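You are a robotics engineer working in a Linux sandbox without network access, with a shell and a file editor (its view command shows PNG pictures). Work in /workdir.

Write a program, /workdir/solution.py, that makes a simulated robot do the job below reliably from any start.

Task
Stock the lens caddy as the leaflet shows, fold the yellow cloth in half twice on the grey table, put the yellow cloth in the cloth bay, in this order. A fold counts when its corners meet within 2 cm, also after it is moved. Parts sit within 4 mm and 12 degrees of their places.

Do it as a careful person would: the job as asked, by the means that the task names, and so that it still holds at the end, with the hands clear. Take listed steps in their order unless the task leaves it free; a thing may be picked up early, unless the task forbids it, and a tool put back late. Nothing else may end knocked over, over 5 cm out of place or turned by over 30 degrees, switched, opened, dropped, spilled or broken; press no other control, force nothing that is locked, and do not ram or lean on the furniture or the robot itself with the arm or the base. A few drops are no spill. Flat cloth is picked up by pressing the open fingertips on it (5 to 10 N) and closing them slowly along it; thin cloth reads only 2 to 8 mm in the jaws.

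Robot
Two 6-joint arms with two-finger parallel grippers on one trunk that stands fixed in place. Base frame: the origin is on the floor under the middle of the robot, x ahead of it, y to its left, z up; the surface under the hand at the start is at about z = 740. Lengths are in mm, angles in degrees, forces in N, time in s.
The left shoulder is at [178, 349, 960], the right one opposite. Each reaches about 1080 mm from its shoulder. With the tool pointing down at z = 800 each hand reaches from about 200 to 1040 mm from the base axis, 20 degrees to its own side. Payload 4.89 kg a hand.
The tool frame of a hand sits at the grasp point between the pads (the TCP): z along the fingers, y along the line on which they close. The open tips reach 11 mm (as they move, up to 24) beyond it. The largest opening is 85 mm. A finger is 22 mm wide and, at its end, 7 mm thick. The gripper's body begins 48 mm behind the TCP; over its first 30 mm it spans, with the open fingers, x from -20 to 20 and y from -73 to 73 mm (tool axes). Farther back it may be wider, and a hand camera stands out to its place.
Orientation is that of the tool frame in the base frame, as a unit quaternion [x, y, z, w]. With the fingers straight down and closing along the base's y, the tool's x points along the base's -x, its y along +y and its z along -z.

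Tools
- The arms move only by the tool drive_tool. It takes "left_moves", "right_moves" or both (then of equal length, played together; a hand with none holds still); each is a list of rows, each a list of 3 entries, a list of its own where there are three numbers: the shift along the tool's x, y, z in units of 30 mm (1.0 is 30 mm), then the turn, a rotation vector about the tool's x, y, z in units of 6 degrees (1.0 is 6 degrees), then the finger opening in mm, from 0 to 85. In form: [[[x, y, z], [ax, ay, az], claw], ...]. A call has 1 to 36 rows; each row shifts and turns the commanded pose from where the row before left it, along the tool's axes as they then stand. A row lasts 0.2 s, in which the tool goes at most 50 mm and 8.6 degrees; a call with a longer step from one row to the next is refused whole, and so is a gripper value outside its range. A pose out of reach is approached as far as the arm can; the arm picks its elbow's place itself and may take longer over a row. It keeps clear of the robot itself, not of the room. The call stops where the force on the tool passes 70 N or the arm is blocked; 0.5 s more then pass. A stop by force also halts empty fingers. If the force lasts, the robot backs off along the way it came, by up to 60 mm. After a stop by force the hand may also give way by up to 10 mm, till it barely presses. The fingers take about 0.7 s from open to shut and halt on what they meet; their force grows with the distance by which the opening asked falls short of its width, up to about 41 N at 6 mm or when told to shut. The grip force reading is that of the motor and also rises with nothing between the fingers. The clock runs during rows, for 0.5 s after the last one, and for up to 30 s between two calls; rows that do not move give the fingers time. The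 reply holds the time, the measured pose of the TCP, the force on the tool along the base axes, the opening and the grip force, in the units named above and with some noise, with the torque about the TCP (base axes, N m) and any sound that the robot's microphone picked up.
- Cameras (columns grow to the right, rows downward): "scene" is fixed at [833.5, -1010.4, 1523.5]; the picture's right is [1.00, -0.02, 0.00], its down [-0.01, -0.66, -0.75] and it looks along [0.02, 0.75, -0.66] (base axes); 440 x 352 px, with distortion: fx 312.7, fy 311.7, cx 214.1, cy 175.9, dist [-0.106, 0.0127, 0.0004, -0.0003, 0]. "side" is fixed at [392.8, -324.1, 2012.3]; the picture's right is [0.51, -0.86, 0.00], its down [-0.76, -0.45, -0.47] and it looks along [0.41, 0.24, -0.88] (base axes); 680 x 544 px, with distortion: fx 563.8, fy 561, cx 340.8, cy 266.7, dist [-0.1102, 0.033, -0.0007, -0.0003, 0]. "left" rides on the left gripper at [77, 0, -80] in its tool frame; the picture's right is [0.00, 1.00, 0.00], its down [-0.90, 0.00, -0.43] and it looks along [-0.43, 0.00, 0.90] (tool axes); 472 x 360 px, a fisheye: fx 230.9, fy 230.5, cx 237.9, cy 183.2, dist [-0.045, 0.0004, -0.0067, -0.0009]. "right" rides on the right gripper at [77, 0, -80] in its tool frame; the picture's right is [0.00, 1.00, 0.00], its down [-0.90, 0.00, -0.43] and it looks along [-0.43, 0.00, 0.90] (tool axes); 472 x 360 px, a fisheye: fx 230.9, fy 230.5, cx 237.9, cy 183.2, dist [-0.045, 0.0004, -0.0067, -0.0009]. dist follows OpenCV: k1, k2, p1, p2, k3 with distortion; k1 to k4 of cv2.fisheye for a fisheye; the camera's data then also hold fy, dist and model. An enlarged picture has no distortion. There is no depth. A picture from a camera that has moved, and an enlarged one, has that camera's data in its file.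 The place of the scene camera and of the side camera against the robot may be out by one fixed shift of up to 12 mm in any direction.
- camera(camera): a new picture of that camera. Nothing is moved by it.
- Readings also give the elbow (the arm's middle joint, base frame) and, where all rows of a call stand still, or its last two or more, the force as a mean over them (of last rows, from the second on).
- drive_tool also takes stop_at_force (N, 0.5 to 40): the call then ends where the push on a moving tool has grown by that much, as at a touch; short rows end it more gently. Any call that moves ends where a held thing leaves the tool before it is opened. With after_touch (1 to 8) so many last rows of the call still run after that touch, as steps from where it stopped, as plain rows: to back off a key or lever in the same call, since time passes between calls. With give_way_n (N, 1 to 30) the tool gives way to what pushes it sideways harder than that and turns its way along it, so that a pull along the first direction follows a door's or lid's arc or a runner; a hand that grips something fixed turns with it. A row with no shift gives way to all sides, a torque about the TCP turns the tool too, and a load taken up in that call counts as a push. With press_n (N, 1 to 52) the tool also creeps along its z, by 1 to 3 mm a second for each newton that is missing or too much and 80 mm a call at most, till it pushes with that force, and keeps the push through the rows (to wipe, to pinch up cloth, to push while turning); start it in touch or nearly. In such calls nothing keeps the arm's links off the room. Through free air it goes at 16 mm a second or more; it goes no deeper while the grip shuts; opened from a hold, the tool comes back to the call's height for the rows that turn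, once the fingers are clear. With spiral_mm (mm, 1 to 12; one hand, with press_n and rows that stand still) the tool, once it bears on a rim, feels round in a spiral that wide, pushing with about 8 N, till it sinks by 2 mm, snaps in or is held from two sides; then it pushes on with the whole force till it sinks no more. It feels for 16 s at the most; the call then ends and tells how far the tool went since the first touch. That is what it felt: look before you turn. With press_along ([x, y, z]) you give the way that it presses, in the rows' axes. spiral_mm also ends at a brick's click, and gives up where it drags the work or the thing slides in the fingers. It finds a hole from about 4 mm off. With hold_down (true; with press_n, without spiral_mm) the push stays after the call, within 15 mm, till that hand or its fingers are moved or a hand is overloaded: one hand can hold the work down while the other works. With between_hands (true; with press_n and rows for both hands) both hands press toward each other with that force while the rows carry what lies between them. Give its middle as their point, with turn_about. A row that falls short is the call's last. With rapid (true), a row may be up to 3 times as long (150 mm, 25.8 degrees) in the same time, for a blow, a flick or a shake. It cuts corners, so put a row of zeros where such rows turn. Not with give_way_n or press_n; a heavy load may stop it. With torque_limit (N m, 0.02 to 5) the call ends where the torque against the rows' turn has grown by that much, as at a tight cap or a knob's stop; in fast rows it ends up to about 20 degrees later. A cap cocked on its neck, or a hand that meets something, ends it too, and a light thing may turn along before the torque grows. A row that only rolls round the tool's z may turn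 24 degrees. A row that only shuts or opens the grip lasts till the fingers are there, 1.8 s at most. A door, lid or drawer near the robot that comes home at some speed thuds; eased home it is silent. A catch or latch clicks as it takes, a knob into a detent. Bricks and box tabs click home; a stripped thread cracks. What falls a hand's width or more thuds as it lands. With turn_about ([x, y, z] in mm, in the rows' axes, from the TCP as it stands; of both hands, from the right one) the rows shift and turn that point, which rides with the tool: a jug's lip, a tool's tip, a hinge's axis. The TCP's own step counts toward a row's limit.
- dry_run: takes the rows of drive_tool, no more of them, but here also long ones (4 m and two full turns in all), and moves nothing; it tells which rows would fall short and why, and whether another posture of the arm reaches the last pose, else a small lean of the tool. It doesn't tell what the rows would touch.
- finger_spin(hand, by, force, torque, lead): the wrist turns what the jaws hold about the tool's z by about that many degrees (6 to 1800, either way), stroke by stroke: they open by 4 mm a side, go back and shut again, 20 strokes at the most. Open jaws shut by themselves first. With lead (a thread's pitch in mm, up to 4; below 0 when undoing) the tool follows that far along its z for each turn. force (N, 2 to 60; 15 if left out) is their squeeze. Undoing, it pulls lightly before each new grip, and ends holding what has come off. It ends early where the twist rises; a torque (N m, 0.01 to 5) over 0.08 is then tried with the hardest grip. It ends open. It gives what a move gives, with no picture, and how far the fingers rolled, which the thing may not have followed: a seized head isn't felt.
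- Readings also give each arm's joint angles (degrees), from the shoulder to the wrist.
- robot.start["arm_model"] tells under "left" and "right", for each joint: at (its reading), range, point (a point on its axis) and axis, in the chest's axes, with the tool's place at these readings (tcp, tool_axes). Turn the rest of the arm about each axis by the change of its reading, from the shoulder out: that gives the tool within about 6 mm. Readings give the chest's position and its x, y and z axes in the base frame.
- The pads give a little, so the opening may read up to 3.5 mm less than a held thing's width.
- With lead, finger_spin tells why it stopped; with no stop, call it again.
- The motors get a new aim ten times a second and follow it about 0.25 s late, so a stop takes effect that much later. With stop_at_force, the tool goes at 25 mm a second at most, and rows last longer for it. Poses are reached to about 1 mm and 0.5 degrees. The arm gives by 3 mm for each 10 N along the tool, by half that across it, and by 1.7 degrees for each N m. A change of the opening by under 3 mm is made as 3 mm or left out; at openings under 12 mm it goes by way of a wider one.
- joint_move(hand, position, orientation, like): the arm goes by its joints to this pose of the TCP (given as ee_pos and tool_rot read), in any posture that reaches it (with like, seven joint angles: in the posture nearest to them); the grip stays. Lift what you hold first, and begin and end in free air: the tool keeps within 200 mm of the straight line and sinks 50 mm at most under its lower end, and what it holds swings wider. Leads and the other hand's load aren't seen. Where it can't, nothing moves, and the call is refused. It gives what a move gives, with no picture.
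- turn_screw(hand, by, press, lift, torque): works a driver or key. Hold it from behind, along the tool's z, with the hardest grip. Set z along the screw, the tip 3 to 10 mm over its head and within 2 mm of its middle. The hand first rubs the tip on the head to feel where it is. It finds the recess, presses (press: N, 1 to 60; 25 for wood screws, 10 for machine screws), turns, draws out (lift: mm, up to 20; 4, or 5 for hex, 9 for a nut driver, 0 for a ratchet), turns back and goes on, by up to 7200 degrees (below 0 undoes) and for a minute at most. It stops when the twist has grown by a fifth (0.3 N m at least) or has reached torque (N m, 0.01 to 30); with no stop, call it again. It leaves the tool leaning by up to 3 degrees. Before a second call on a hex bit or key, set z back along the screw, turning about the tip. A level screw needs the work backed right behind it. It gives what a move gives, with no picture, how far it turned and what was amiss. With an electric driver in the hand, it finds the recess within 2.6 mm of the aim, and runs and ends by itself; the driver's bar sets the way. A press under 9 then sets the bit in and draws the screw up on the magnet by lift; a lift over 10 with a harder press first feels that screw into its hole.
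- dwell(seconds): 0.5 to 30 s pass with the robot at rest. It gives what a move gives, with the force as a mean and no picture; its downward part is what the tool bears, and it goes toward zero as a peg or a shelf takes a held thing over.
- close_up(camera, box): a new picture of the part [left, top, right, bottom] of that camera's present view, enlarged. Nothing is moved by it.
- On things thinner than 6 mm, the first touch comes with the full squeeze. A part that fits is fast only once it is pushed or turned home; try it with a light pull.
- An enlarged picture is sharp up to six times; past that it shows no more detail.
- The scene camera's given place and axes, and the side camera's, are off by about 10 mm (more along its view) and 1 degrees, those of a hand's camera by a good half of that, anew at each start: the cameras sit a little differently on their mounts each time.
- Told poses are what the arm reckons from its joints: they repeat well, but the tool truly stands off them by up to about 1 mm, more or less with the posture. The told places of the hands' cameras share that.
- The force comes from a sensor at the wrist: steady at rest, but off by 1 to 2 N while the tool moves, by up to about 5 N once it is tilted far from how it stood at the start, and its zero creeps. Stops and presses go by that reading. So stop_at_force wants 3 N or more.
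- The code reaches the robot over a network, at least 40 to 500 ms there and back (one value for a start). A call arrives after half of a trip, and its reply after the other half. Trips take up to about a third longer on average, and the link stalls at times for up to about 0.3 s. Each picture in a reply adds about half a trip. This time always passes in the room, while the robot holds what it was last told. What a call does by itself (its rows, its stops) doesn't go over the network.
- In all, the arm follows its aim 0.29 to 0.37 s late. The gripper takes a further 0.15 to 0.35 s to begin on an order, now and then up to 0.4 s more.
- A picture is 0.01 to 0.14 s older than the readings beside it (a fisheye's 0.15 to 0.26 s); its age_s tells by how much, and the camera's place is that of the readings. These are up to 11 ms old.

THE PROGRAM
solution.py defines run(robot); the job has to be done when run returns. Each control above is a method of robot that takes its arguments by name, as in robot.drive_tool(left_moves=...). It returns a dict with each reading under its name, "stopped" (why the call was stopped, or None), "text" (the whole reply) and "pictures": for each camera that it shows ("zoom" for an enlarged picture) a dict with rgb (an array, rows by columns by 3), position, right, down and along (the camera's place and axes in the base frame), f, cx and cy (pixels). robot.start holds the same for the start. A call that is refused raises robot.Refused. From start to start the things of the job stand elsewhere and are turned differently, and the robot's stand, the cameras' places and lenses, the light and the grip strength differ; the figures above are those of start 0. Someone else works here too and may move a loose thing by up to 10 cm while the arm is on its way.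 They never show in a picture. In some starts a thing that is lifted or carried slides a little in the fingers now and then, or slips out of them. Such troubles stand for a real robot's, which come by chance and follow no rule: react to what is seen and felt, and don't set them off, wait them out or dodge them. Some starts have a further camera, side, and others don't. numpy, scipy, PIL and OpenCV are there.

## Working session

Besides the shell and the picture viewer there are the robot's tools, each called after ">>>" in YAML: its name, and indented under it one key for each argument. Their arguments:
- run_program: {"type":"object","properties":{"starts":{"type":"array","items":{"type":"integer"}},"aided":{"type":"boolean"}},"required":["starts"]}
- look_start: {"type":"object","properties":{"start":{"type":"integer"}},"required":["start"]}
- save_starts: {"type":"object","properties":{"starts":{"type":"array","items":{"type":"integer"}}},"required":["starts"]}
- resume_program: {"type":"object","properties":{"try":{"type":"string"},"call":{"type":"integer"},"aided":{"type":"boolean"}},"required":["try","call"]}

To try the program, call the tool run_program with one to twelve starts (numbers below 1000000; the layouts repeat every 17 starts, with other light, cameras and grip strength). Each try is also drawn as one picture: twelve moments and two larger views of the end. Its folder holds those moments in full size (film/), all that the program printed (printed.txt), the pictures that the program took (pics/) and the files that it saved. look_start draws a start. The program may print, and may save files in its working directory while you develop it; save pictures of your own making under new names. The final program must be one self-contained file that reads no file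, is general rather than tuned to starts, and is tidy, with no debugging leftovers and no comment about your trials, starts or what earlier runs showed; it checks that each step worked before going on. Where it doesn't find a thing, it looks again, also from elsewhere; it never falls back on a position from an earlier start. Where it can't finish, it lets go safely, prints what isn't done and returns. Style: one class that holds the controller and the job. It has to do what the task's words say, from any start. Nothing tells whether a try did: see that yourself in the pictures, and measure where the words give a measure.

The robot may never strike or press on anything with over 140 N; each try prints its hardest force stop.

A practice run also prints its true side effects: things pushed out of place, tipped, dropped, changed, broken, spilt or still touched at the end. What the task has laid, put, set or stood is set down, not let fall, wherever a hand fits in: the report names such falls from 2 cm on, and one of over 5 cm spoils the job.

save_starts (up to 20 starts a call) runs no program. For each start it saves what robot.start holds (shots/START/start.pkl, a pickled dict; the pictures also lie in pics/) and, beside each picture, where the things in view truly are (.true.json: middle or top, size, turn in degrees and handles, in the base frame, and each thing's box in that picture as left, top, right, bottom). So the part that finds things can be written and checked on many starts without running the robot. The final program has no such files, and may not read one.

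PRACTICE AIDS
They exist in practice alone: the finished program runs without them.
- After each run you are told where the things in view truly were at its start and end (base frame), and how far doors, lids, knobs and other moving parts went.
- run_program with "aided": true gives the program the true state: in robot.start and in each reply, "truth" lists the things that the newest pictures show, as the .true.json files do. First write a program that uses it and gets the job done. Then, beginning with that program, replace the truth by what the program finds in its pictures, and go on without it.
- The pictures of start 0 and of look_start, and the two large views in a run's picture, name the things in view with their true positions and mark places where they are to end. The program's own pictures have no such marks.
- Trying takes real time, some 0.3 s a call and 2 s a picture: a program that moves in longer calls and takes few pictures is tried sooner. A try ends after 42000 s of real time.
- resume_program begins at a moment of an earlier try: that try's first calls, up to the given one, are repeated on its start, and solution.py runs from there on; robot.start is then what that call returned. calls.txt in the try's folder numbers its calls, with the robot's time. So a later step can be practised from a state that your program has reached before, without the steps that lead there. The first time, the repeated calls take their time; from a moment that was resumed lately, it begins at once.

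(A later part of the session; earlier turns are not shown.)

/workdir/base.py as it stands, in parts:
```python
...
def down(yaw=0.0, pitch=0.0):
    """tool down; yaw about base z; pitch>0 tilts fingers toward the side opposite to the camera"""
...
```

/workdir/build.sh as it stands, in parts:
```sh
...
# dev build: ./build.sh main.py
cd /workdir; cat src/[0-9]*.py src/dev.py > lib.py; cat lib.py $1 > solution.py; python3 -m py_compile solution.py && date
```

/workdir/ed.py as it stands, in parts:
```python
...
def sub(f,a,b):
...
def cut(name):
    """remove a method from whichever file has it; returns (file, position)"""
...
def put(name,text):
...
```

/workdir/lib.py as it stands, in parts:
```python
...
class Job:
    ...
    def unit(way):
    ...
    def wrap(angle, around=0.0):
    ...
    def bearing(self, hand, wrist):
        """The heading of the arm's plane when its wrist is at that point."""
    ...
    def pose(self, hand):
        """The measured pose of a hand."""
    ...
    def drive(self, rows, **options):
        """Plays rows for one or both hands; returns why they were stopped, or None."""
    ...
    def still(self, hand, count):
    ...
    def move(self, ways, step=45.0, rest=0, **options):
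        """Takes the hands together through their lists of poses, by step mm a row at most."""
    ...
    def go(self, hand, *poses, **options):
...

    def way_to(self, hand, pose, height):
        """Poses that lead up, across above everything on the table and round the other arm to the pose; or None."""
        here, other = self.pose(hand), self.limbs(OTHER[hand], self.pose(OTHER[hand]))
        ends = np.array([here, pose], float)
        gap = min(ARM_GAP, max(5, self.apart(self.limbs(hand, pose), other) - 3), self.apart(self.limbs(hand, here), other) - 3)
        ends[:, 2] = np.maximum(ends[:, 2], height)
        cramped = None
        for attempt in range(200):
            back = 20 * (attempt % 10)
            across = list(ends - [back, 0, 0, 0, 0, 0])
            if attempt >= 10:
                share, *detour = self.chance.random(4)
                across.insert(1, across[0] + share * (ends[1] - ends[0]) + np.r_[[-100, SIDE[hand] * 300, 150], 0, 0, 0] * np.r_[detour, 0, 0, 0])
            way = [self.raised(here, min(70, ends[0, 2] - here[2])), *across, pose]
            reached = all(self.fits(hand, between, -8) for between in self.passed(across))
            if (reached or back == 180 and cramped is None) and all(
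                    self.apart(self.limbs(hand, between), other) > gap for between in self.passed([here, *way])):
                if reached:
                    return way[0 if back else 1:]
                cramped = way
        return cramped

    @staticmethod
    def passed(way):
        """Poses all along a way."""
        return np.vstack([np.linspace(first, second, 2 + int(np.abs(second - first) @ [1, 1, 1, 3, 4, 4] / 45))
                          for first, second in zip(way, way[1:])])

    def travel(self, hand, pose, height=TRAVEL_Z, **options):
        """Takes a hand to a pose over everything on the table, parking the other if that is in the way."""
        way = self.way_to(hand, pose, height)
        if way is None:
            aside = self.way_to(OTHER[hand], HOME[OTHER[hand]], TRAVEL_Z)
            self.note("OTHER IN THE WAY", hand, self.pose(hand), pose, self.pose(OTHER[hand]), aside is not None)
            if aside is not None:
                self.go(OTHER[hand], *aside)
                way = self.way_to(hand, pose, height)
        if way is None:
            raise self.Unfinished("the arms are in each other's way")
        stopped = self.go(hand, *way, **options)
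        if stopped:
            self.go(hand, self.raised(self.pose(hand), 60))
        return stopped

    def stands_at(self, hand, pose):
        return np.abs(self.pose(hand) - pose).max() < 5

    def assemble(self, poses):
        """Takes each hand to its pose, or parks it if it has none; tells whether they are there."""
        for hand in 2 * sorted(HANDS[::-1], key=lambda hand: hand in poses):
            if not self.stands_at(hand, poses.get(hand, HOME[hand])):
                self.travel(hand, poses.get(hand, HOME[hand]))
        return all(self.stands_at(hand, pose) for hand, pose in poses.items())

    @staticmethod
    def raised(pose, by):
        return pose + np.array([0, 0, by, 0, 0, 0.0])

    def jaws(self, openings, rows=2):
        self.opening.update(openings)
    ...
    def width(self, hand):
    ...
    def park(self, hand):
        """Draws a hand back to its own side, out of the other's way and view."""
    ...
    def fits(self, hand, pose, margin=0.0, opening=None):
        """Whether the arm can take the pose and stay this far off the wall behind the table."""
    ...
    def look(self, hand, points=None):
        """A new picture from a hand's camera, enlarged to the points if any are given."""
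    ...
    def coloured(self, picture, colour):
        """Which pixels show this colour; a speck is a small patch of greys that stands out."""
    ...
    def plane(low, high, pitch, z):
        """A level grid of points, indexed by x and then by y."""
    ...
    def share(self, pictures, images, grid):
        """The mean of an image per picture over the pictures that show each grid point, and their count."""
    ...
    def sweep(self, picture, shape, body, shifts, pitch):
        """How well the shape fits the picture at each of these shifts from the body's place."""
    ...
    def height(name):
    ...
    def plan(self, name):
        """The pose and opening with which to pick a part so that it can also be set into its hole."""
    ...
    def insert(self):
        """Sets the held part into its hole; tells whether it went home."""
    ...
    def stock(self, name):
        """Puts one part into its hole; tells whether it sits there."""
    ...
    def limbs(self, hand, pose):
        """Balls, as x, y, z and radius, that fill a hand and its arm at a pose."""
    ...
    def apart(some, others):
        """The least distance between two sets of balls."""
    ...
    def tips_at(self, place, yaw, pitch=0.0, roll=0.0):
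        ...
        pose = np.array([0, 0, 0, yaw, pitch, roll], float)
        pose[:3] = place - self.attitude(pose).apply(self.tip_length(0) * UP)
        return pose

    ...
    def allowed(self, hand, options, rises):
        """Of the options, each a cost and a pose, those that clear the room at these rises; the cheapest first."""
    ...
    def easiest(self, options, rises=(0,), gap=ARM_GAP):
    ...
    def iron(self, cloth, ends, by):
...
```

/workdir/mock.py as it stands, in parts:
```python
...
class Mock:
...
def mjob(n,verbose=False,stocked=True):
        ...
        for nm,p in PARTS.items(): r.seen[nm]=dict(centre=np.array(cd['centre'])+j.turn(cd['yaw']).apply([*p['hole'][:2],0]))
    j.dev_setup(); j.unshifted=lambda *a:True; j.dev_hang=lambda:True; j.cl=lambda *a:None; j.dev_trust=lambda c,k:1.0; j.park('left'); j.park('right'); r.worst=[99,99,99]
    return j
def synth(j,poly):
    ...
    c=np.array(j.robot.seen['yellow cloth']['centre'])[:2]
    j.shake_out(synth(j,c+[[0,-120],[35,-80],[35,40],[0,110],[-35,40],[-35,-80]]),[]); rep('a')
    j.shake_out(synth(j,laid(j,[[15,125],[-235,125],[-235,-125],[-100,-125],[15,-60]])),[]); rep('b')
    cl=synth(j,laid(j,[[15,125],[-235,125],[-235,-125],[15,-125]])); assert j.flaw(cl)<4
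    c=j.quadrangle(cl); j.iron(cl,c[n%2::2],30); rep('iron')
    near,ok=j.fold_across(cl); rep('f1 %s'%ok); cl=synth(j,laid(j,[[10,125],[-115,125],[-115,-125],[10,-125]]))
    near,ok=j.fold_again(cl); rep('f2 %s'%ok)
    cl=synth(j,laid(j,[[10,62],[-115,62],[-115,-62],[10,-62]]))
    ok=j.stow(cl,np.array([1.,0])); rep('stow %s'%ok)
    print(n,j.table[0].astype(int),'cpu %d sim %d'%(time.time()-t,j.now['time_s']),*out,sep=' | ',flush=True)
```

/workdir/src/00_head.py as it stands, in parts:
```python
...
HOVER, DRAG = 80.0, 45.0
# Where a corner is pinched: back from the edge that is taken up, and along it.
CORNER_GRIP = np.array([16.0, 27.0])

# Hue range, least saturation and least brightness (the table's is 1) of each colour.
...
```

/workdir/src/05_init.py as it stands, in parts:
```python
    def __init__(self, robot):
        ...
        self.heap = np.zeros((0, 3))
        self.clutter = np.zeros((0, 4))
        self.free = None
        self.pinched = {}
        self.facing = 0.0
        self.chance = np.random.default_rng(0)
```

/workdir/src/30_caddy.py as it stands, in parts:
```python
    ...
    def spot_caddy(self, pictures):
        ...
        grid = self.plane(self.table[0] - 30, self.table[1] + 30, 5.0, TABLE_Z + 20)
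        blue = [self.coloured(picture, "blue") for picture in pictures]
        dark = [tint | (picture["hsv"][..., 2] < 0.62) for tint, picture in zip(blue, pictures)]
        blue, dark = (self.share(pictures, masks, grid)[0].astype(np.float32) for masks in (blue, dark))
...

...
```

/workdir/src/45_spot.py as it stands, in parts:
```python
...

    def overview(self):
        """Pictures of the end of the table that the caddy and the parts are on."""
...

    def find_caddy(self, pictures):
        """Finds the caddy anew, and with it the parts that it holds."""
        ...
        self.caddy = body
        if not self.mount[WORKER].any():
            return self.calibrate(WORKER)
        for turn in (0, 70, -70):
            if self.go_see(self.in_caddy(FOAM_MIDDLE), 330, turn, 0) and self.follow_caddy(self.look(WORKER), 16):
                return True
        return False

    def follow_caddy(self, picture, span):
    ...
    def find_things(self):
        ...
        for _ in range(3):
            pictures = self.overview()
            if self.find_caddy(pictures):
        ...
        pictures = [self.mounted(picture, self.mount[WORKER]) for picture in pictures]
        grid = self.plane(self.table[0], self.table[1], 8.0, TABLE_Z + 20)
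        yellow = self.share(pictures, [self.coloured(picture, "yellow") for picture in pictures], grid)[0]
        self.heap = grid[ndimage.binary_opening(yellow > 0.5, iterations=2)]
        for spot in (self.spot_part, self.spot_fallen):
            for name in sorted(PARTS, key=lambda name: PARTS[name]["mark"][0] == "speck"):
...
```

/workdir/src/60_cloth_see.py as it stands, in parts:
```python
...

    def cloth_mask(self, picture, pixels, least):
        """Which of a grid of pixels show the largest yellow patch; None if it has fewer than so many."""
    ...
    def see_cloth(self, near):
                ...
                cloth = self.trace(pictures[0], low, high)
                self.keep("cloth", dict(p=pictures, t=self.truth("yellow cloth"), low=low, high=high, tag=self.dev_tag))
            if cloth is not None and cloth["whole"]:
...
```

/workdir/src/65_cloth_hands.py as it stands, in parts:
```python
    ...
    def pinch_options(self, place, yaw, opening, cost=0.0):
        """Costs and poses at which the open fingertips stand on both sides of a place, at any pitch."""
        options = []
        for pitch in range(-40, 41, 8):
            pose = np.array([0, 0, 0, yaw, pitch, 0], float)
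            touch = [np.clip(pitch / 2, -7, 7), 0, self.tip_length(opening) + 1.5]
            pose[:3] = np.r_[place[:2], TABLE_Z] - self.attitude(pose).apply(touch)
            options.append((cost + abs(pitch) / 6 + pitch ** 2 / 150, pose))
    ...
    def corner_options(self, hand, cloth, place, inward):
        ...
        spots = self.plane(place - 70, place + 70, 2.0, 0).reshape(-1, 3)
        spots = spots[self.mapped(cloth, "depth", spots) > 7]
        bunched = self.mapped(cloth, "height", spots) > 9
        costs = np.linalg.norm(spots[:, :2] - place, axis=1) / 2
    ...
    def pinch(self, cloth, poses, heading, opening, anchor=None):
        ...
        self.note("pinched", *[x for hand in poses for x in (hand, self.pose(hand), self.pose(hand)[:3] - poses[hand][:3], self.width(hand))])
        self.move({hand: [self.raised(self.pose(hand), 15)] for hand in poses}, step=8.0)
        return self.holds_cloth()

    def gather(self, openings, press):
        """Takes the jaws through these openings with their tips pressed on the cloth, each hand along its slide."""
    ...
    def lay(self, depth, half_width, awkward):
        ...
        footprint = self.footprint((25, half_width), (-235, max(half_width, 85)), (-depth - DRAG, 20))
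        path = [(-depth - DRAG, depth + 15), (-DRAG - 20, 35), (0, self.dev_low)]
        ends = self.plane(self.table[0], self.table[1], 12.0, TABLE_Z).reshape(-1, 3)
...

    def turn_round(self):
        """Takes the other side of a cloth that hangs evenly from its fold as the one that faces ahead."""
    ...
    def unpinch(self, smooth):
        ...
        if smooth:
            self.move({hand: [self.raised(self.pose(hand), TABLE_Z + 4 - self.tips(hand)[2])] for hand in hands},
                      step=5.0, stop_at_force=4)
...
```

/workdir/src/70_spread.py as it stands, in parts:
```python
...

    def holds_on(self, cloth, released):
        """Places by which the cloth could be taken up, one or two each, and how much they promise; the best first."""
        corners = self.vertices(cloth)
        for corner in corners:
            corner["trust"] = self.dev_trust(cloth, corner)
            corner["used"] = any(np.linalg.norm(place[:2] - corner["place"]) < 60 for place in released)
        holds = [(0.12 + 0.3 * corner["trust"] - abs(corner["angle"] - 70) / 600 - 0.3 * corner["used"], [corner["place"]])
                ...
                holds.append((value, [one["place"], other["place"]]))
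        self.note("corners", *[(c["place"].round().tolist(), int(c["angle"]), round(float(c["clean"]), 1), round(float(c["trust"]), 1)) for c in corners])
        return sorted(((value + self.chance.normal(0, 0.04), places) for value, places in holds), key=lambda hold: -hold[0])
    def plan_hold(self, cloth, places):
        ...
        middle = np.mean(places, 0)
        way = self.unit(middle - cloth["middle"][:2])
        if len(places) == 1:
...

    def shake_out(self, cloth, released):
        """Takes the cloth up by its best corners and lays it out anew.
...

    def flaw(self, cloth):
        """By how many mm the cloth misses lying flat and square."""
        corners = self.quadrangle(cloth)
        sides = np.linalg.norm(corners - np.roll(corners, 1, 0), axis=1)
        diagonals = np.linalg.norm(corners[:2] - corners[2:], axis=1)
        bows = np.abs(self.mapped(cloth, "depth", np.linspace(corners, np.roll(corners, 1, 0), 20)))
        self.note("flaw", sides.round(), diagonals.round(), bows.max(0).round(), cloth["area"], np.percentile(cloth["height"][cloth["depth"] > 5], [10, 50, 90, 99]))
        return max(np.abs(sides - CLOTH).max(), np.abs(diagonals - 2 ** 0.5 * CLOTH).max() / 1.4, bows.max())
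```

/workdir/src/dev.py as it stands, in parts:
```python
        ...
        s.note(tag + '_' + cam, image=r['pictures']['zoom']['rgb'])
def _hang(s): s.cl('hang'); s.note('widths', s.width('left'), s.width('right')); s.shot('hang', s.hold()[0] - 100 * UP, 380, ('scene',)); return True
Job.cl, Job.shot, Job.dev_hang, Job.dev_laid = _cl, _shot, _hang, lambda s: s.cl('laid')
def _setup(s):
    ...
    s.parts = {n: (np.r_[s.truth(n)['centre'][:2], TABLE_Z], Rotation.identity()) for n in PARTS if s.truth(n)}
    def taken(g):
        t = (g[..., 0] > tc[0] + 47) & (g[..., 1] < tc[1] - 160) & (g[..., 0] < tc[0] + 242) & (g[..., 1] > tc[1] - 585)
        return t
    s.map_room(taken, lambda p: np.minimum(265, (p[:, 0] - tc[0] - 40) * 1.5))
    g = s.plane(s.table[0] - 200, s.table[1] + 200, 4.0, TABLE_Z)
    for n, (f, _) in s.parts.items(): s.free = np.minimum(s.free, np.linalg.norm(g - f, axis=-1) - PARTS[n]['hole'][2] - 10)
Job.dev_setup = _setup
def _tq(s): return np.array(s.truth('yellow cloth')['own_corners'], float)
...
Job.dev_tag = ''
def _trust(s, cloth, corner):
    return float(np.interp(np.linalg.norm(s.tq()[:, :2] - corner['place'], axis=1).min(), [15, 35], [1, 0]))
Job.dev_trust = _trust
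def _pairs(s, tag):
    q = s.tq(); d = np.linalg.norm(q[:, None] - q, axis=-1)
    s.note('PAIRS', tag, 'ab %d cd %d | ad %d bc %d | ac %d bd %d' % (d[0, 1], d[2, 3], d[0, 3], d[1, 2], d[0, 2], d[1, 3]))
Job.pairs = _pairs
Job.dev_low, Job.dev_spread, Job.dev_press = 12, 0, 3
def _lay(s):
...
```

```bash
cd /workdir && cp -r src src_old_1900 && python3 - <<'E'
from ed import *
sub('00_head.py','''# Where a corner is pinched: back from the edge that is taken up, and along it.
CORNER_GRIP = np.array([16.0, 27.0])
''','''# How high the fingertips hold it where it is drawn along and set down.
LOW = 12.0

# The leaflet's easel: half its width, its depth, and how far back and up its top edge lies.
EASEL_HALF, EASEL_DEPTH, EASEL_TOP = 210.0, 195.0, np.array([150.0, 0.0, 265.0])
''')
sub('05_init.py','''        self.clutter = np.zeros((0, 4))
''','''        self.leaflet = None
        self.clutter = np.zeros((0, 4))
''')
sub('05_init.py','''        self.facing = 0.0
''','''        self.facing = 0.0
        self.released = []
        self.missed = []
        self.lays = 0
        self.stowed = False
''')
put('way_to','''
    def way_to(self, hand, pose, height):
        """Poses that lead up, across above everything on the table and round the other arm to the pose; or None."""
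        here, other = self.pose(hand), self.limbs(OTHER[hand], self.pose(OTHER[hand]))

        def gaps(at):
            balls = self.limbs(hand, at)
            return np.array([self.apart(balls, other), self.apart(balls, self.clutter)])

        least = np.min([[ARM_GAP, 0], np.maximum([5, -20], gaps(pose) - 3), gaps(here) - 3], 0)
        ends = np.array([here, pose], float)
        ends[:, 2] = np.maximum(ends[:, 2], height)
        cramped = None
        for attempt in range(200):
            back = 20 * (attempt % 10)
            across = list(ends - [back, 0, 0, 0, 0, 0])
            if attempt >= 10:
                detour = np.r_[self.chance.random(3) * [-100, SIDE[hand] * 300, 150], 0, 0, 0]
                across.insert(1, across[0] + self.chance.random() * (ends[1] - ends[0]) + detour)
            way = [self.raised(here, min(70, ends[0, 2] - here[2])), *across, pose]
            reached = all(self.fits(hand, at, -8) for at in self.passed(across))
            if reached or back == 180 and cramped is None:
                if all((gaps(at) > least).all() for at in self.passed([here, *way])):
                    if reached:
                        return way[0 if back else 1:]
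                    cramped = way
        return cramped
''')
put('travel','''
    def travel(self, hand, pose, height=TRAVEL_Z, **options):
        """Takes a hand to a pose over everything on the table, parking the other if that is in the way."""
        for _ in range(4):
            way = self.way_to(hand, pose, height)
            if way is not None:
                stopped = self.go(hand, *way, **options)
                if stopped:
                    self.go(hand, self.raised(self.pose(hand), 60))
                return stopped
            aside = self.way_to(OTHER[hand], HOME[OTHER[hand]], TRAVEL_Z)
            self.note("OTHER IN THE WAY", hand, self.pose(hand), pose, self.pose(OTHER[hand]), aside is not None)
            if aside is None:
                self.part_arms()
            else:
                self.go(OTHER[hand], *aside)
        raise self.Unfinished("the arms are in each other's way")

    def part_arms(self):
        """Draws the arms away from each other in small steps, each towards its own side."""
        for _ in range(6):
            steps = []
            for _ in range(60):
                poses = {hand: self.pose(hand) + np.r_[self.chance.uniform(-35, 35), SIDE[hand] * self.chance.uniform(0, 50),
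                                                       self.chance.uniform(0, 20), 0, 0, 0] for hand in HANDS}
                balls = [self.limbs(*hand) for hand in poses.items()]
                if all(self.fits(*hand, -8) for hand in poses.items()) and self.apart(np.vstack(balls), self.clutter) > 0:
                    steps.append((self.apart(*balls), poses))
            if steps:
                self.move({hand: [pose] for hand, pose in max(steps, key=lambda step: step[0])[1].items()}, step=25.0)
''')
# table, leaflet
open('src/25_table.py','a').write('''    def find_table(self):
        """Finds the table's top from above, with both hands' cameras."""
        for _ in range(2):
            pictures = self.survey("right", [(560, -400, 0), (820, -330, 26)])
            self.park("right")
            pictures += self.survey("left", [(560, 30, 0), (560, 330, 0), (840, 330, 26), (840, 30, 26)])
            self.table = self.spot_table(pictures)
            if self.table is not None:
                return
        raise self.Unfinished("the table was not found")

    def overview(self, hand):
        """Pictures of the table from a hand's side."""
        self.park(OTHER[hand])
        self.opening[hand] = self.opening[hand] if self.held else 85.0
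        (front, right), (back, left) = self.table
        lanes = left - np.array([110, 370, 630]) if hand == "left" else right + np.array([260, 520])
        near, far = [[(x, y, lean) for y in lanes] for x, lean in ((front + 110, 0), (back - 150, 10))]
        return self.survey(hand, near + far[::-1])

    def spot_leaflet(self, pictures):
        """The middle of the lower edge of the leaflet on its easel, or None."""
        foot = np.array([[0, -EASEL_HALF, 2], [0, EASEL_HALF, 2]])
        corners = np.vstack([foot, foot[::-1] + EASEL_TOP])
        sides = np.roll(corners, -1, 0) - corners
        points = (corners + np.linspace(0.05, 0.95, 20)[:, None, None] * sides).reshape(-1, 3)
        outline = points, np.tile(self.unit(sides), (20, 1)), {}
        shifts = self.plane((-50, -50), (50, 50), 5.0, 0).reshape(-1, 3)
        best, most = None, 0.3
        for place in self.plane(self.table[0] + [50, 200], self.table[1] - [100, 150], 100.0, TABLE_Z).reshape(-1, 3):
            body = place, Rotation.identity()
            scores = np.mean([self.sweep(picture, lambda *_: outline, body, shifts, 5.0) for picture in pictures], 0)
            if scores.max() > most:
                best, most = place + shifts[scores.argmax()], scores.max()
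        self.note("leaflet", best, most)
        return best

''')
cut('overview') if False else None
s=open('src/45_spot.py').read()
a=s.index('    def overview(self):'); b=s.index('    def find_caddy(')
open('src/45_spot.py','w').write(s[:a]+s[b:])
sub('45_spot.py','pictures = self.overview()','pictures = self.overview(WORKER)')
sub('45_spot.py','''        grid = self.plane(self.table[0], self.table[1], 8.0, TABLE_Z + 20)
        yellow = self.share(pictures, [self.coloured(picture, "yellow") for picture in pictures], grid)[0]
        self.heap = grid[ndimage.binary_opening(yellow > 0.5, iterations=2)]
''','''        self.heap = self.spot_cloth(pictures)
''')
sub('45_spot.py','''        if not self.mount[WORKER].any():
            return self.calibrate(WORKER)
        for turn in (0, 70, -70):
            if self.go_see(self.in_caddy(FOAM_MIDDLE), 330, turn, 0) and self.follow_caddy(self.look(WORKER), 16):
                return True
        return False
''','''        return self.check_caddy() if self.mount[WORKER].any() else self.calibrate(WORKER)

    def check_caddy(self):
        """Looks, from one side after another, for the caddy near its place; tells whether it is there."""
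        return any(self.go_see(self.in_caddy(FOAM_MIDDLE), 330, turn, 0) and self.follow_caddy(self.look(WORKER), 16)
                   for turn in (0, 70, -70))
''')
sub('30_caddy.py','''        blue = [self.coloured(picture, "blue") for picture in pictures]
''','''        blue = [self.coloured(picture, "blue") | self.stowed & self.coloured(picture, "yellow") for picture in pictures]
''')
# seeing the cloth
sub('60_cloth_see.py','''    def cloth_mask(self''','''    def spot_cloth(self, pictures):
        """Points all over the cloth, roughly; none if the pictures don't show it."""
        grid = self.plane(self.table[0], self.table[1], 8.0, TABLE_Z + 20)
        yellow = self.share(pictures, [self.coloured(picture, "yellow") for picture in pictures], grid)[0]
        return grid[ndimage.binary_opening(yellow > 0.5, iterations=2)]

    def cloth_mask(self''')
put('vertices','''
    def bends(self, cloth, arm):
        """The angle at each point of the outline between the points that far along it on both sides."""
        outline = cloth["outline"]
        ahead, behind = (self.unit(np.roll(outline, shift, 0) - outline) for shift in (-arm, arm))
        angles = np.degrees(np.arccos(np.clip(np.sum(ahead * behind, -1), -1, 1)))
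        return np.where(self.mapped(cloth, "depth", outline + 11 * self.unit(ahead + behind)) > 0, angles, 180)

    def vertices(self, cloth):
        """The outline's corners, each with its place, its angle and the ends of its two straight sides.

        clean tells how flat and square it is, and trust how likely it is a corner of the cloth itself:
        those are sharp, where a fold is round, and often have a whole side of the cloth beside them.
        """
        outline, angles = cloth["outline"], self.bends(cloth, 22)
        tips = np.clip(ndimage.minimum_filter1d(self.bends(cloth, 6), 17, mode="wrap"), 100, 150)
        found = []
        for index in np.flatnonzero((angles == ndimage.minimum_filter1d(angles, 41, mode="wrap")) & (angles < 145)):
            place, ways, ends = outline[index], [], []
            for way in (1, -1):
                side = np.roll(outline, -index, 0)[::way][4:int(1.1 * CLOTH)]
                ways.append(self.unit(side[30:50].mean(0) - side[:12].mean(0)))
                lengths = [length for length in range(10, len(side), 3)
                           if self.bow(side[:length]) < 2.5 + 0.035 * length]
                ends.append(side[max(lengths, default=10)])
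            angle = np.degrees(np.arccos(ways[0] @ ways[1]))
            patch = self.plane((6, 6), (56, 56), 2.0, 0)[..., :2].reshape(-1, 2)
            rough = np.percentile(self.mapped(cloth, "rough", place + patch[patch.sum(1) < 70] @ ways), 95)
            runs = np.linalg.norm(ends - place, axis=1)
            clean = np.exp(-((angle - 90) / 24) ** 2 - (rough / 0.022) ** 2) * min(1.0, runs.min() / 60)
            whole = np.exp(-((runs - 0.97 * CLOTH) / 20) ** 2).max()
            odds = np.exp((116 - tips[index]) / 10 + 1.7 * whole + 1.9 * clean + 0.09 * max(0, 75 - angle))
            found.append(dict(place=place, angle=angle, ends=ends, clean=clean, trust=odds / (1 + odds)))
        return found
''')
put('map_room','''
    def find_cloth(self, near):
        """The cloth's map, from near a place or else from wherever on the table it lies."""
        for hand in (*HANDS[::-1], None):
            cloth = None if near is None else self.see_cloth(near)
            if cloth is not None:
                self.cl("STATE")
                return cloth
            points = self.spot_cloth(self.overview(hand)) if hand else []
            near = np.median(points, 0) if len(points) else None
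        raise self.Unfinished("the cloth was not found")

    def map_room(self):
        """Maps the free part of the table and fills what stands on it with balls."""
        grid = self.plane(self.table[0] - 200, self.table[1] + 200, 4.0, TABLE_Z)
        local = self.caddy[1].inv().apply(grid.reshape(-1, 3) - self.caddy[0]).reshape(grid.shape)
        outside = (np.abs(local[..., :2]) - CADDY_HALF).max(-1)
        free = ((grid[..., :2] > self.table[0]) & (grid[..., :2] < self.table[1])).all(-1) & (outside > 0)
        walls = (np.abs(outside + 2) < 2) | (outside < 0) & (np.abs(local[..., 1] - BAY_MIDDLE[1] + BAY_HALF[1] + 2) < 2)
        balls = [np.insert(grid[walls][::3] + (CADDY_TOP - 5) * UP, 3, 5.0, axis=1)]
        for name, (foot, rotation) in self.parts.items():
            radius = PARTS[name]["hole"][2]
            axis = np.linspace(radius, self.height(name) - radius / 2, 5)[:, None] * rotation.apply(UP)
            balls.append(np.insert(foot + axis, 3, radius + 2, axis=1))
            free &= np.linalg.norm(grid[..., :2] - foot[:2], axis=-1) > radius + 10
        if self.leaflet is not None:
            behind, aside, _ = np.moveaxis(grid - self.leaflet, -1, 0)
            free &= (behind < -8) | (behind > EASEL_DEPTH) | (np.abs(aside) > EASEL_HALF + 8)
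            board = [self.leaflet + [6, y, 4] + share * EASEL_TOP for share in np.linspace(0, 1, 13)
                     for y in np.linspace(8 - EASEL_HALF, EASEL_HALF - 8, 15)]
            balls.append(np.insert(board, 3, 22.0, axis=1))
        self.free = 4 * (ndimage.distance_transform_edt(free) - ndimage.distance_transform_edt(~free))
        self.clutter = np.vstack(balls)
''')
sub('60_cloth_see.py',', tag=self.dev_tag','')
# hands
sub('65_cloth_hands.py','''        options = []
        for pitch in range(-40, 41, 8):''','''        options, place = [], np.r_[place[:2], self.ground(place)]
        for pitch in range(-40, 41, 8):''')
sub('65_cloth_hands.py','pose[:3] = np.r_[place[:2], TABLE_Z] - self.attitude','pose[:3] = place - self.attitude')
sub('65_cloth_hands.py','''        spots = spots[self.mapped(cloth, "depth", spots) > 7]
''','''        spots = spots[(self.mapped(cloth, "depth", spots) > 7) & (spots[:, 0] > self.table[0][0] + 22)]
''')
sub('65_cloth_hands.py','''        options = []
        for askew in range(-180, 180, 15)''','''        costs += sum(25 * (np.linalg.norm(spots[:, :2] - miss[:2], axis=1) < 26) for miss in self.missed)
        options = []
        for askew in range(-180, 180, 15)''')
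sub('65_cloth_hands.py','''step=8.0)
        return self.holds_cloth()
''','''step=8.0)
        self.missed += [pose[:3] for hand, pose in poses.items() if not self.grips(hand)]
        return self.holds_cloth()
''')
put('holds_cloth','''
    def grips(self, hand):
        return self.width(hand) > 0.6

    def holds_cloth(self):
        return all(self.grips(hand) for hand in self.pinched)
''')
f='src/65_cloth_hands.py'; s=open(f).read().replace('self.dev_low','LOW'); open(f,'w').write(s)
cut('turn_round')
sub('65_cloth_hands.py','self.raised(self.pose(hand), TABLE_Z + 4 - self.tips(hand)[2])','self.raised(self.pose(hand), self.ground(middle) + 4 - self.tips(hand)[2])')
# spreading
sub('70_spread.py','def holds_on(self, cloth, released):','def holds_on(self, cloth):')
sub('70_spread.py','''            corner["trust"] = self.dev_trust(cloth, corner)
''','')
sub('70_spread.py','< 60 for place in released)','< 60 for place in self.released)')
sub('70_spread.py','''        self.note("corners", *[(c["place"].round().tolist(), int(c["angle"]), round(float(c["clean"]), 1), round(float(c["trust"]), 1)) for c in corners])''',
'''        self.note("corners", *[(c["place"].astype(int).tolist(), int(c["angle"]), round(float(c["clean"]), 1), round(float(c["trust"]), 1), self.dev_trust(c)) for c in corners])''')
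sub('70_spread.py','way = self.unit(middle - cloth["middle"][:2])','way = self.unit(middle - cloth["middle"][:2] + [12, 0])')
put('shake_out','''
    def lay_spread(self):
        """Lays the cloth that hangs between both hands, over the table's edge if they face that way."""
        span = self.hold()[1]
        if self.pinched["left"]["side"] > 0:
            return self.lay_over_edge(np.interp(span, [200, 280], [235, 200]), span / 2 + 35)
        return self.lay(CLOTH, span / 2 + 25, lambda heading: self.off_line(heading, 90) / 1.5)

    def shake_out(self, cloth):
        """Takes the cloth up by its best corners and lays it out anew; returns the place near which it then lies."""
        best, poses = -np.inf, None
        for value, places in self.holds_on(cloth):
            if value > best + 0.02:
                cost, *plan = self.plan_hold(cloth, places)
                self.note("hold", value, cost, *[place.round() for place in places])
                if value - cost / 400 > best:
                    best, (poses, heading), anchor = value - cost / 400, plan, np.mean(places, 0)
        if poses is None:
            raise self.Unfinished("the cloth lies out of reach")
        laid = False
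        if self.pinch(cloth, poses, heading, PINCH, anchor if len(poses) > 1 else None):
            middle, span = self.hold()
            self.cl("taken")
            over = np.r_[(middle[:2] + cloth["middle"][:2]) / 2, TABLE_Z + 1.2 * CLOTH]
            if len(poses) == 1:
                laid = (self.bring((over, heading, 0), step=30.0)
                        and self.lay(1.3 * CLOTH, 20, lambda heading: abs(self.wrap(heading + 90)) / 3))
            else:
                square = min(heading + np.arange(-180, 181, 5), key=lambda heading: self.off_line(heading, 90))
                laid = (self.bring((over - 100 * UP, heading, span), (over, square, span), step=30.0, rest=3)
                        and self.stretch(1.36 * CLOTH) and self.dev_hang()
                        and self.lay_spread())
        if not self.pinched:
            return cloth["middle"]
        self.note("laid", laid, *[self.width(hand) for hand in self.pinched])
        if laid:
            self.released, self.missed = [self.tips(hand) for hand in self.pinched], []
        return self.unpinch(True) - self.turn(self.facing).apply([120 * laid, 0, 0])
''')
put('flaw','''
    def flaw(self, cloth):
        """By how many mm the cloth misses lying flat with its four corners out."""
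        corners = self.quadrangle(cloth)
        sides = np.linalg.norm(corners - np.roll(corners, 1, 0), axis=1)
        diagonals = np.linalg.norm(corners[:2] - corners[2:], axis=1)
        bows = np.abs(self.mapped(cloth, "depth", np.linspace(corners, np.roll(corners, 1, 0), 20)))
        self.note("flaw", sides.round(), diagonals.round(), bows.max(0).round(), cloth["area"], np.percentile(cloth["height"][cloth["depth"] > 5], [10, 50, 90, 99]))
        return max(np.abs(sides - CLOTH).max(), abs(np.linalg.norm(diagonals) - 2 * CLOTH), bows.max())

    def stroke(self, strokes):
        """Sets the shut fingertips of one hand or both on the cloth and slides them, each from a place by a shift."""
        options = {hand: [option for askew in range(-90, 91, 30) for option in
                          self.pinch_options(place, self.bearing(hand, place) + askew, 0.0, abs(askew) / 30)]
                   for hand, (place, _) in strokes.items()}
        shifts = {hand: np.r_[shift, 0, 0, 0, 0] for hand, (_, shift) in strokes.items()}
        options = {hand: [(cost, pose) for cost, pose in options[hand]
                          if any(self.allowed(hand, [(cost, pose + shifts[hand])], (0,)))] for hand in strokes}
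        poses = self.easiest(options, (0, HOVER))[1]
        if poses is None:
            return
        middle = np.mean([pose[:3] for pose in poses.values()], 0)
        self.opening.update({hand: 0.0 for hand in poses})
        if not (self.assemble({hand: self.outside(hand, pose, middle, HOVER) for hand, pose in poses.items()})
                and self.sweep_to({hand: [self.raised(pose, 18)] for hand, pose in poses.items()}, step=25.0)):
            return
        self.move({hand: [self.raised(pose, 1)] for hand, pose in poses.items()}, step=5.0, stop_at_force=3)
        self.drive({hand: self.still(hand, 4) for hand in poses}, press_n=4)
        self.move({hand: [self.pose(hand) + shifts[hand]] for hand in poses}, step=2.5, rest=2, press_n=4)
        self.cl("drawn")
        self.move({hand: [self.raised(self.pose(hand) - 3 * self.unit(shifts[hand]), 3)] for hand in poses}, step=0.8)
        self.move({hand: [self.raised(self.pose(hand), HOVER)] for hand in poses}, step=20.0)

    def true_up(self, cloth):
        """Draws the flat cloth out along its shorter diagonal till it is square; returns its map."""
        for _ in range(3):
            corners = self.quadrangle(cloth)
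            diagonals = np.linalg.norm(corners[:2] - corners[2:], axis=1)
            if np.ptp(diagonals) < 8:
                break
            left, right = sorted(corners[diagonals.argmin()::2], key=lambda end: -end[1])
            line, by = self.unit(left - right), np.ptp(diagonals) / 4 + 3.5
            self.note("iron", diagonals, by)
            self.stroke(dict(left=(left - 28 * line, by * line), right=(right + 28 * line, -by * line)))
            cloth = self.find_cloth(cloth["middle"])
        return cloth

    def spread(self, near):
        """Lays the cloth out anew till it lies flat and square; returns its map."""
        cloth, tries = self.find_cloth(near), 0
        while True:
            tolerance = np.interp(tries, [3, 8], [15, 24])
            if self.flaw(cloth) < tolerance:
                cloth = self.true_up(cloth)
                if self.flaw(cloth) < tolerance + 4:
                    return cloth
            if self.lays == MOST_LAYS or self.dev_late():
                raise self.Unfinished("the cloth could not be laid flat")
            tries, self.lays = tries + 1, self.lays + 1
            cloth = self.find_cloth(self.shake_out(cloth))
''')
sub('00_head.py','''LOW = 12.0
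''','''LOW = 12.0
# How often in all it may be laid out anew.
MOST_LAYS = 30
''')
E
cat > src/75_fold.py <<'E'
    # ------------------------------------------------- folding it and stowing it

    def halve(self, cloth, places, opening, half, width):
        """Folds the cloth by lifting it at two places on the line of the fold and laying both halves out together.

        Returns the place near which it then lies, and the side (1 is left) on which the first of
        the places ends; that is 0 unless the fold was laid as planned.
        """
        middle, depth = np.mean(places, 0), half - opening / 2
        plans = [self.easiest({hand: self.ridge_options(hand, place, middle - place, opening)
                               for hand, place in zip(HANDS, places[::side])}, (0, HOVER, depth + 25)) + (side,)
                 for side in (1, -1) if side * self.unit(places[0] - places[1])[1] > -0.3]
        _, poses, side = min(plans, key=lambda plan: plan[0])
        self.note("halve", [plan[0] for plan in plans], side, *(poses or {}).values())
        folded = False
        if poses is not None:
            heading = self.heading(side * (places[0] - places[1])) - 90
            # The half ahead comes to lie below and has the longer way round the fingertips.
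            back = np.r_[self.turn(heading).apply([-opening / 16, 0, 0]), 0, 0, 0]
            if self.pinch(cloth, {hand: pose + back for hand, pose in poses.items()}, self.wrap(heading), opening):
                middle, span = self.hold()
                self.cl("taken")
                folded = (self.bring((np.r_[middle[:2], TABLE_Z + depth + 40], self.facing, span + 3), step=16.0) and self.dev_hang()
                          and self.lay_over_edge(depth + 10, width / 2 + 5))
                self.cl("placed")
        if not self.pinched:
            return cloth["middle"], 0
        return self.unpinch(False) - [depth / 2, 0, 0], side * folded

    def fold_across(self, cloth):
        """Folds the flat cloth in half by the middles of two opposite edges."""
        corners = self.quadrangle(cloth)
        middles = (corners + np.roll(corners, 1, 0)) / 2
        ends = max(middles[::2], middles[1::2], key=lambda ends: abs(ends[0, 1] - ends[1, 1]))
        line = self.unit(ends[0] - ends[1])
        return self.halve(cloth, [ends[0] - 22 * line, ends[1] + 22 * line], 40.0, CLOTH / 2, CLOTH)

    def fold_again(self, cloth):
        """Folds the strip in half, along the line midway between the corners of its open side, which is the near one."""
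        corners = self.quadrangle(cloth)
        near, far = sorted([corners[:2], corners[2:]], key=lambda side: side[:, 0].mean())
        line = self.unit(near[0] - near[1])[::-1] * [1, -1]
        inside = near.mean(0) + np.arange(-30, CLOTH)[:, None] * line * np.sign(line[0])
        inside = inside[self.mapped(cloth, "depth", inside) > 0]
        return self.halve(cloth, [inside[22], inside[-18]], 60.0, np.linalg.norm(near[0] - near[1]) / 2, len(inside))

    def misfit(self, cloth, sides):
        """By how many mm the folded cloth's outline misses a rectangle with these sides."""
        _, short, long = self.rectangle(cloth)
        seen = 2 * np.linalg.norm([short, long], axis=1)
        gaps = (seen.prod() - cloth["area"] * CLOTH ** 2) / seen.sum()
        self.note("misfit", seen, gaps, cloth["area"])
        return max(np.abs(seen - sides).max(), 2 * gaps)

    def way_into_bay(self, start, heading):
        """The stations along which the folded cloth, trailing the hand, is drawn over a wall and into the bay."""
        middle = self.in_caddy(BAY_MIDDLE * [1, 1, 0])
        footprint = self.footprint((15, CLOTH / 4), (-95, CLOTH / 4))
        t = np.linspace(0, 1, 25)[1:, None]
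        weights = np.hstack([(1 - t) ** 3, 3 * t * (1 - t) ** 2, 3 * t ** 2 * (1 - t), t ** 3])
        plans = []
        for way, lead, run in product(self.caddy[1].apply(AROUND[[0, 3, 4]]), range(30, 280, 40), range(30, 280, 40)):
            curve = weights @ [start, start + self.turn(heading).apply([lead, 0, 0]), middle - (140 + run) * way, middle - 140 * way]
            places = np.vstack([curve + LOW * UP, [middle + ahead * way + up * UP for ahead, up in OVER_WALL]])
            tail, headings = start - self.turn(heading).apply([60, 0, 0]), [heading]
            for place in places * [1, 1, 0] + TABLE_Z * UP:
                tail = place - 60 * self.unit(place - tail)
                headings.append(self.wrap(self.heading(place - tail), headings[-1]))
            room = min(self.leeway(place + self.turn(at).apply(footprint)).min() for place, at in zip(curve[2::3], headings[3::3]))
            strides = np.linalg.norm(np.diff(curve, axis=0), axis=1)
            bend = np.abs(np.diff(headings[1:len(curve) + 1]) / strides).max()
            askew = abs(self.wrap(headings[len(curve)] - self.heading(way)))
            plans.append((3 * max(0, 8 - room) + askew + 25 * bend + strides.sum() / 25,
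                          [(place, at, 0) for place, at in zip(places, headings[1:])]))
        cost, stations = min(plans, key=lambda plan: plan[0])
        self.note("way into bay", cost, *[np.r_[station[0], station[1]] for station in stations[2::7]])
        return stations[2:len(t):3] + stations[len(t):]

    def stow(self, cloth):
        """Takes the folded cloth by its last fold, the far side, and draws it into the bay; tells whether it got there."""
        opening = self.dev_scoop
        middle, short, long = self.rectangle(cloth)
        way = self.unit(max(short, -short, long, -long, key=lambda side: self.unit(side)[0]))
        line = middle + np.arange(CLOTH)[:, None] * way
        place = line[self.mapped(cloth, "depth", line) > 0][-1] - (opening / 2 - 10) * way
        stations = self.way_into_bay(np.r_[place - opening / 2 * way, TABLE_Z], self.heading(way))
        turn = stations[-1][1] - self.heading(way)
        yaw = min(self.heading(way) + np.array([-90, 90]), key=lambda yaw: abs(yaw + turn / 2 - self.bearing(WORKER, place)))
        poses = self.easiest({WORKER: self.pinch_options(place, yaw, opening)}, (0, HOVER))[1]
        stowed = poses is not None and self.pinch(cloth, poses, self.heading(way), opening, middle)
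        if stowed:
            self.cl("taken")
            stowed = self.bring(*stations[:-len(OVER_WALL)], step=12.0) and self.dev_hang() and self.bring(*stations[-len(OVER_WALL):], step=10.0, rest=2)
            self.cl("placed")
        if self.pinched:
            self.unpinch(False)
        return stowed

    def snug(self, cloth, side, by):
        """Slides the stowed cloth's corners, which lie behind and on one side, against the walls, which evens them up."""
        axes = self.caddy[1].apply(AROUND[[0, 1, 3, 4]])[:, :2]
        picks = [np.argmax(axes @ way[:2]) for way in self.turn(self.facing).apply([[-1, 0, 0], [0, side, 0]])]
        middle = self.in_caddy(BAY_MIDDLE)[:2]
        outline = (cloth["outline"] - middle) @ axes[picks].T
        reach = outline[outline.sum(1) > outline.sum(1).max() - 45].max(0)
        gaps = np.tile(BAY_HALF, 2)[picks] - reach
        self.note("snug", gaps, by)
        self.stroke({WORKER: (middle + (reach - self.dev_lever) @ axes[picks], (gaps + by) @ axes[picks])})

E
cat > src/80_job.py <<'E'
    # ----------------------------------------------------------------- the job

    def prepare(self):
        """Finds the table and the things on it, and how both hands' cameras sit."""
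        self.find_table()
        self.find_things()
        for _ in range(2):
            self.park(WORKER)
            if self.calibrate(OTHER[WORKER]):
                break
            self.park(OTHER[WORKER])
            self.find_things()
        self.park(OTHER[WORKER])

    def stock_caddy(self):
        """Puts every part that isn't in its hole there, in the leaflet's order."""
        for name in PARTS:
            self.stock(name)

    def survey_room(self):
        """Brings the map of the table up to date; returns the place near which the cloth lies, or None."""
        pictures = self.overview("right")
        self.leaflet = self.spot_leaflet(pictures)
        self.map_room()
        points = self.spot_cloth(pictures)
        return np.median(points, 0) if len(points) else None

    def fold_and_stow(self):
        """Folds the cloth twice and puts it into the bay, beginning anew wherever a step has turned out badly."""
        near = self.survey_room()
        while True:
            near, side = self.fold_across(self.spread(near))
            cloth = self.find_cloth(near)
            self.pairs("fold1")
            if not side or self.misfit(cloth, [CLOTH / 2, CLOTH]) > 26:
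                continue
            near, side = self.fold_again(cloth)
            self.park(OTHER[WORKER])
            if not self.check_caddy():
                self.find_things()
            self.map_room()
            cloth = self.find_cloth(near)
            self.pairs("fold2")
            if not side or self.misfit(cloth, [CLOTH / 2, CLOTH / 2]) > 30:
                continue
            self.stowed = self.stow(cloth)
            near = self.in_caddy(BAY_MIDDLE)
            for by in (5, 8):
                cloth = self.find_cloth(near)
                self.pairs("stowed")
                if not self.stowed:
                    return
                self.snug(cloth, side, by)
            self.find_cloth(near)
            self.pairs("snug")
            return

E
python3 - <<'E'
from ed import *
sub('00_head.py','''# How often in all''','''# The fingertips' way over the bay's wall: ahead of the bay's middle, and above the table.
OVER_WALL = ((-125, 32), (-105, 44), (-62, 44), (-20, 22), (25, CADDY_FLOOR + LOW))
# How often in all''')
s=open('src/dev.py').read()
s=s.replace("s.shot('hang', s.hold()[0] - 100 * UP, 380, ('scene',)); return True","return True")
a=s.index("    def taken(g):"); b=s.index("Job.dev_setup = _setup")
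s=s[:a]+"    s.leaflet = np.r_[tc + [47, -370], TABLE_Z]; s.map_room()\n"+s[b:]
a=s.index("def _trust"); b=s.index("Job.dev_trust")
s=s[:a]+"def _trust(s, corner):\n    return int(np.linalg.norm(s.tq()[:, :2] - corner['place'], axis=1).min()) if s.truth('yellow cloth') else -1\n"+s[b:]
s=s[:s.index("Job.dev_low, Job.dev_spread")]+"Job.dev_scoop, Job.dev_lever, Job.dev_limit = 55.0, 50.0, 1e9\nJob.dev_late = lambda s: s.now['time_s'] > s.dev_limit\n"
s=s.replace("    q = s.tq(); d = np.linalg.norm(q[:, None] - q, axis=-1)\n","    if not s.truth('yellow cloth'): return\n    q = s.tq(); d = np.linalg.norm(q[:, None] - q, axis=-1)\n")
open('src/dev.py','w').write(s)
s=open('mock.py').read()
s=s.replace("j.dev_trust=lambda c,k:1.0","j.dev_trust=lambda c:1.0").replace("),[]); rep(",")); rep(")
s=s.replace("    c=j.quadrangle(cl); j.iron(cl,c[n%2::2],30); rep('iron')\n","    c=j.quadrangle(cl); l,r=sorted(c[n%2::2],key=lambda e:-e[1]); u=j.unit(l-r); j.stroke(dict(left=(l-28*u,8*u),right=(r+28*u,-8*u))); rep('iron')\n")
s=s.replace("near,ok=j.fold_again(cl); rep('f2 %s'%ok)","near,side=j.fold_again(cl); rep('f2 %s'%side)")
s=s.replace("ok=j.stow(cl,np.array([1.,0])); rep('stow %s'%ok)","ok=j.stow(cl); rep('stow %s'%ok); c0=j.robot.calls; j.snug(synth(j,laid(j,[[35,62],[-82,62],[-82,-62],[35,-62]])),side,8); rep('snug %d'%(j.robot.calls-c0))")
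open('mock.py','w').write(s)
E
cat > e15.py <<'E'
STARTS = []
def main(s):
    k = STARTS.index(s.S) if s.S in STARTS else 0
    Job.dev_scoop = (55.0, 44.0)[k % 2]; Job.dev_lever = (45.0, 62.0)[(k // 2) % 2]
    s.prepare(); s.stock_caddy(); s.note('STOCKED', len(s.stocked), s.now['time_s'])
    Job.dev_limit = s.now['time_s'] + 480
    s.fold_and_stow(); s.note('END')
E
./b.sh e15.py && (python3 mock.py q 0 1 2 3 4 5 6 7 8 > /tmp/m1 2>&1 & python3 mock.py q 9 10 11 12 13 14 15 16 > /tmp/m2 2>&1; wait; cat /tmp/m1 /tmp/m2 | cut -c1-330)
```

```text
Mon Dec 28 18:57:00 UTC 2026
0 | [ 607 -640] | cpu 6 sim 255 | a [ 859 -219] h0 w[ 25 -12   0] | b [ 861 -299] h0 w[28 -2  3] | iron [ 861 -299] h0 w[99  2  0] | f1 -1 [ 747 -119] h0 w[99  4 17] | f2 -1 [736 -59] h0 w[51  7 -5] | stow False [701 -60] h0 w[99 47 64] | snug 10 [701 -60] h0 w[ 99 -17   1]
1 | [ 457 -740] | cpu 6 sim 240 | a [ 709 -140] h0 w[23  3 13] | b [ 708 -140] h0 w[23  0 51] | iron [ 708 -140] h0 w[99 27 76] | f1 -1 [ 597 -100] h0 w[89 10 74] | f2 -1 [586 -39] h0 w[27  3 66] | stow True [820 122] h72 w[97  7 42] | snug 7 [820 122] h72 w[99  6 38]
2 | [ 507 -740] | cpu 6 sim 242 | a [ 759 -140] h0 w[23  3  4] | b [ 758 -140] h0 w[21  0 29] | iron [ 758 -140] h0 w[99 31 33] | f1 -1 [ 647 -100] h0 w[89 23 99] | f2 -1 [636 -39] h0 w[25 16 28] | stow True [883 175] h86 w[99  7  2] | snug 7 [883 175] h86 w[99 14 20]
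3 | [ 557 -640] | cpu 8 sim 248 | a [ 809 -119] h0 w[23  6 12] | b [ 808 -280] h0 w[21 -2  3] | iron [ 808 -280] h0 w[99 27  6] | f1 -1 [ 697 -100] h0 w[89 40  7] | f2 -1 [686   0] h0 w[48 17  4] | stow True [831 165] h82 w[99  9  6] | snug 7 [831 165] h82 w[99 21 33]
4 | [ 407 -690] | cpu 8 sim 247 | a [659 -69] h0 w[23  0 48] | b [660 -89] h0 w[26  1 35] | iron [660 -89] h0 w[99 27 99] | f1 -1 [547 -50] h0 w[89 19 64] | f2 -1 [536 -10] h0 w[25  7 84] | stow True [773 229] h88 w[99  7 82] | snug 7 [773 229] h88 w[99 14 99]
5 | [ 557 -740] | cpu 8 sim 248 | a [ 808 -120] h0 w[23  0  9] | b [ 808 -139] h0 w[21  0  7] | iron [ 808 -139] h0 w[99 43  6] | f1 -1 [697 -99] h0 w[89 16 15] | f2 -1 [686 -40] h0 w[48  4  4] | stow True [912 195] h91 w[99  7  0] | snug 7 [912 195] h91 w[99 12 -4]
6 | [ 557 -690] | cpu 8 sim 251 | a [ 808 -169] h0 w[23  0  6] | b [ 810 -349] h0 w[22  0  4] | iron [ 810 -349] h0 w[99  3 -3] | f1 -1 [ 696 -169] h0 w[99 31 23] | f2 -1 [686 -89] h0 w[29 27  3] | stow False [651 -90] h0 w[99 61 84] | snug 9 [651 -90] h0 w[ 99 -16  99]
7 | [ 407 -790] | cpu 7 sim 242 | a [ 659 -189] h0 w[23  5 26] | b [ 660 -189] h0 w[24  9 10] | iron [ 660 -189] h0 w[99 48 56] | f1 -1 [ 547 -129] h0 w[89 12 15] | f2 -1 [536 -70] h0 w[31  7 42] | stow True [761 133] h85 w[97  7 44] | snug 7 [761 133] h85 w[99  9 83]
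8 | [ 457 -640] | cpu 8 sim 245 | a [709 -60] h0 w[23  0 94] | b [ 710 -219] h0 w[24 -4 23] | iron [ 710 -219] h0 w[99  6 55] | f1 -1 [597   0] h0 w[89 10 99] | f2 1 [586 -20] h0 w[29  3 88] | stow True [818 204] h65 w[99  7 99] | snug 7 [818 204] h65 w[99  2 97]
9 | [ 457 -790] | cpu 6 sim 245 | a [ 709 -290] h0 w[  13   -2 -100] | b [ 710 -289] h0 w[22 -2 11] | iron [ 710 -289] h0 w[99 57  1] | f1 -1 [ 597 -230] h0 w[89 17  3] | f2 -1 [ 586 -170] h0 w[37  6 -4] | stow True [805  78] h95 w[99  7  2] | snug 7 [805  78] h95 w[99 10 13]
10 | [ 507 -740] | cpu 7 sim 247 | a [ 758 -120] h0 w[23  0 18] | b [ 758 -139] h0 w[23  0 29] | iron [ 758 -139] h0 w[99 31 33] | f1 -1 [647 -80] h0 w[89 21 99] | f2 -1 [636 -20] h0 w[26  6  7] | stow True [879 191] h86 w[99  7  3] | snug 7 [879 191] h86 w[99 13 29]
11 | [ 507 -740] | cpu 8 sim 245 | a [ 758 -240] h0 w[23  0 11] | b [ 760 -300] h0 w[26 -2 11] | iron [ 760 -300] h0 w[99 57 -4] | f1 -1 [647 140] h0 w[89 22 -3] | f2 1 [636   0] h0 w[29 10 32] | stow True [815   0] h-11 w[99  6 40] | snug 7 [815   0] h-11 w[99 11 24]
12 | [ 557 -790] | cpu 6 sim 241 | a [ 808 -290] h0 w[18 -2  6] | b [ 811 -329] h0 w[22 -2  0] | iron [ 811 -329] h0 w[99  3 -4] | f1 -1 [ 697 -149] h0 w[99 22 10] | f2 -1 [686 -69] h0 w[27 13  3] | stow True [887  -8] h30 w[99  0  3] | snug 7 [887  -8] h30 w[99 12 -6]
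13 | [ 557 -690] | cpu 7 sim 247 | a [809 -89] h0 w[23  9  3] | b [810 -89] h0 w[25  2  1] | iron [810 -89] h0 w[99 43 27] | f1 -1 [697 -50] h0 w[89 18 38] | f2 -1 [686 -10] h0 w[50 16 59] | stow True [916 243] h91 w[99  7  5] | snug 7 [916 243] h91 w[99 11  4]
14 | [ 557 -740] | cpu 8 sim 244 | a [ 808 -119] h0 w[23  0  4] | b [ 808 -140] h0 w[21  0  6] | iron [ 808 -140] h0 w[99 31 20] | f1 -1 [ 697 -100] h0 w[89 10 99] | f2 -1 [686 -39] h0 w[31  5  4] | stow True [871 190] h90 w[84  7  4] | snug 7 [871 190] h90 w[99  8  0]
15 | [ 557 -790] | cpu 6 sim 246 | a [ 808 -270] h0 w[ 18 -10   6] | b [ 810 -329] h0 w[24  0  0] | iron [ 810 -329] h0 w[99 48  3] | f1 -1 [697   9] h0 w[99 21  9] | f2 1 [686   9] h0 w[35 29  0] | stow False [710 -18] h-16 w[99 18 99] | snug 8 [710 -18] h-16 w[ 99 -17  65]
16 | [ 507 -690] | cpu 8 sim 246 | a [759 -89] h0 w[23  9 33] | b [760 -90] h0 w[26  2 44] | iron [760 -90] h0 w[99 28 82] | f1 -1 [647 -49] h0 w[89  9 99] | f2 -1 [636 -69] h0 w[24  5 51] | stow True [816 262] h99 w[99  7  0] | snug 7 [816 262] h99 w[99  9 66]
```

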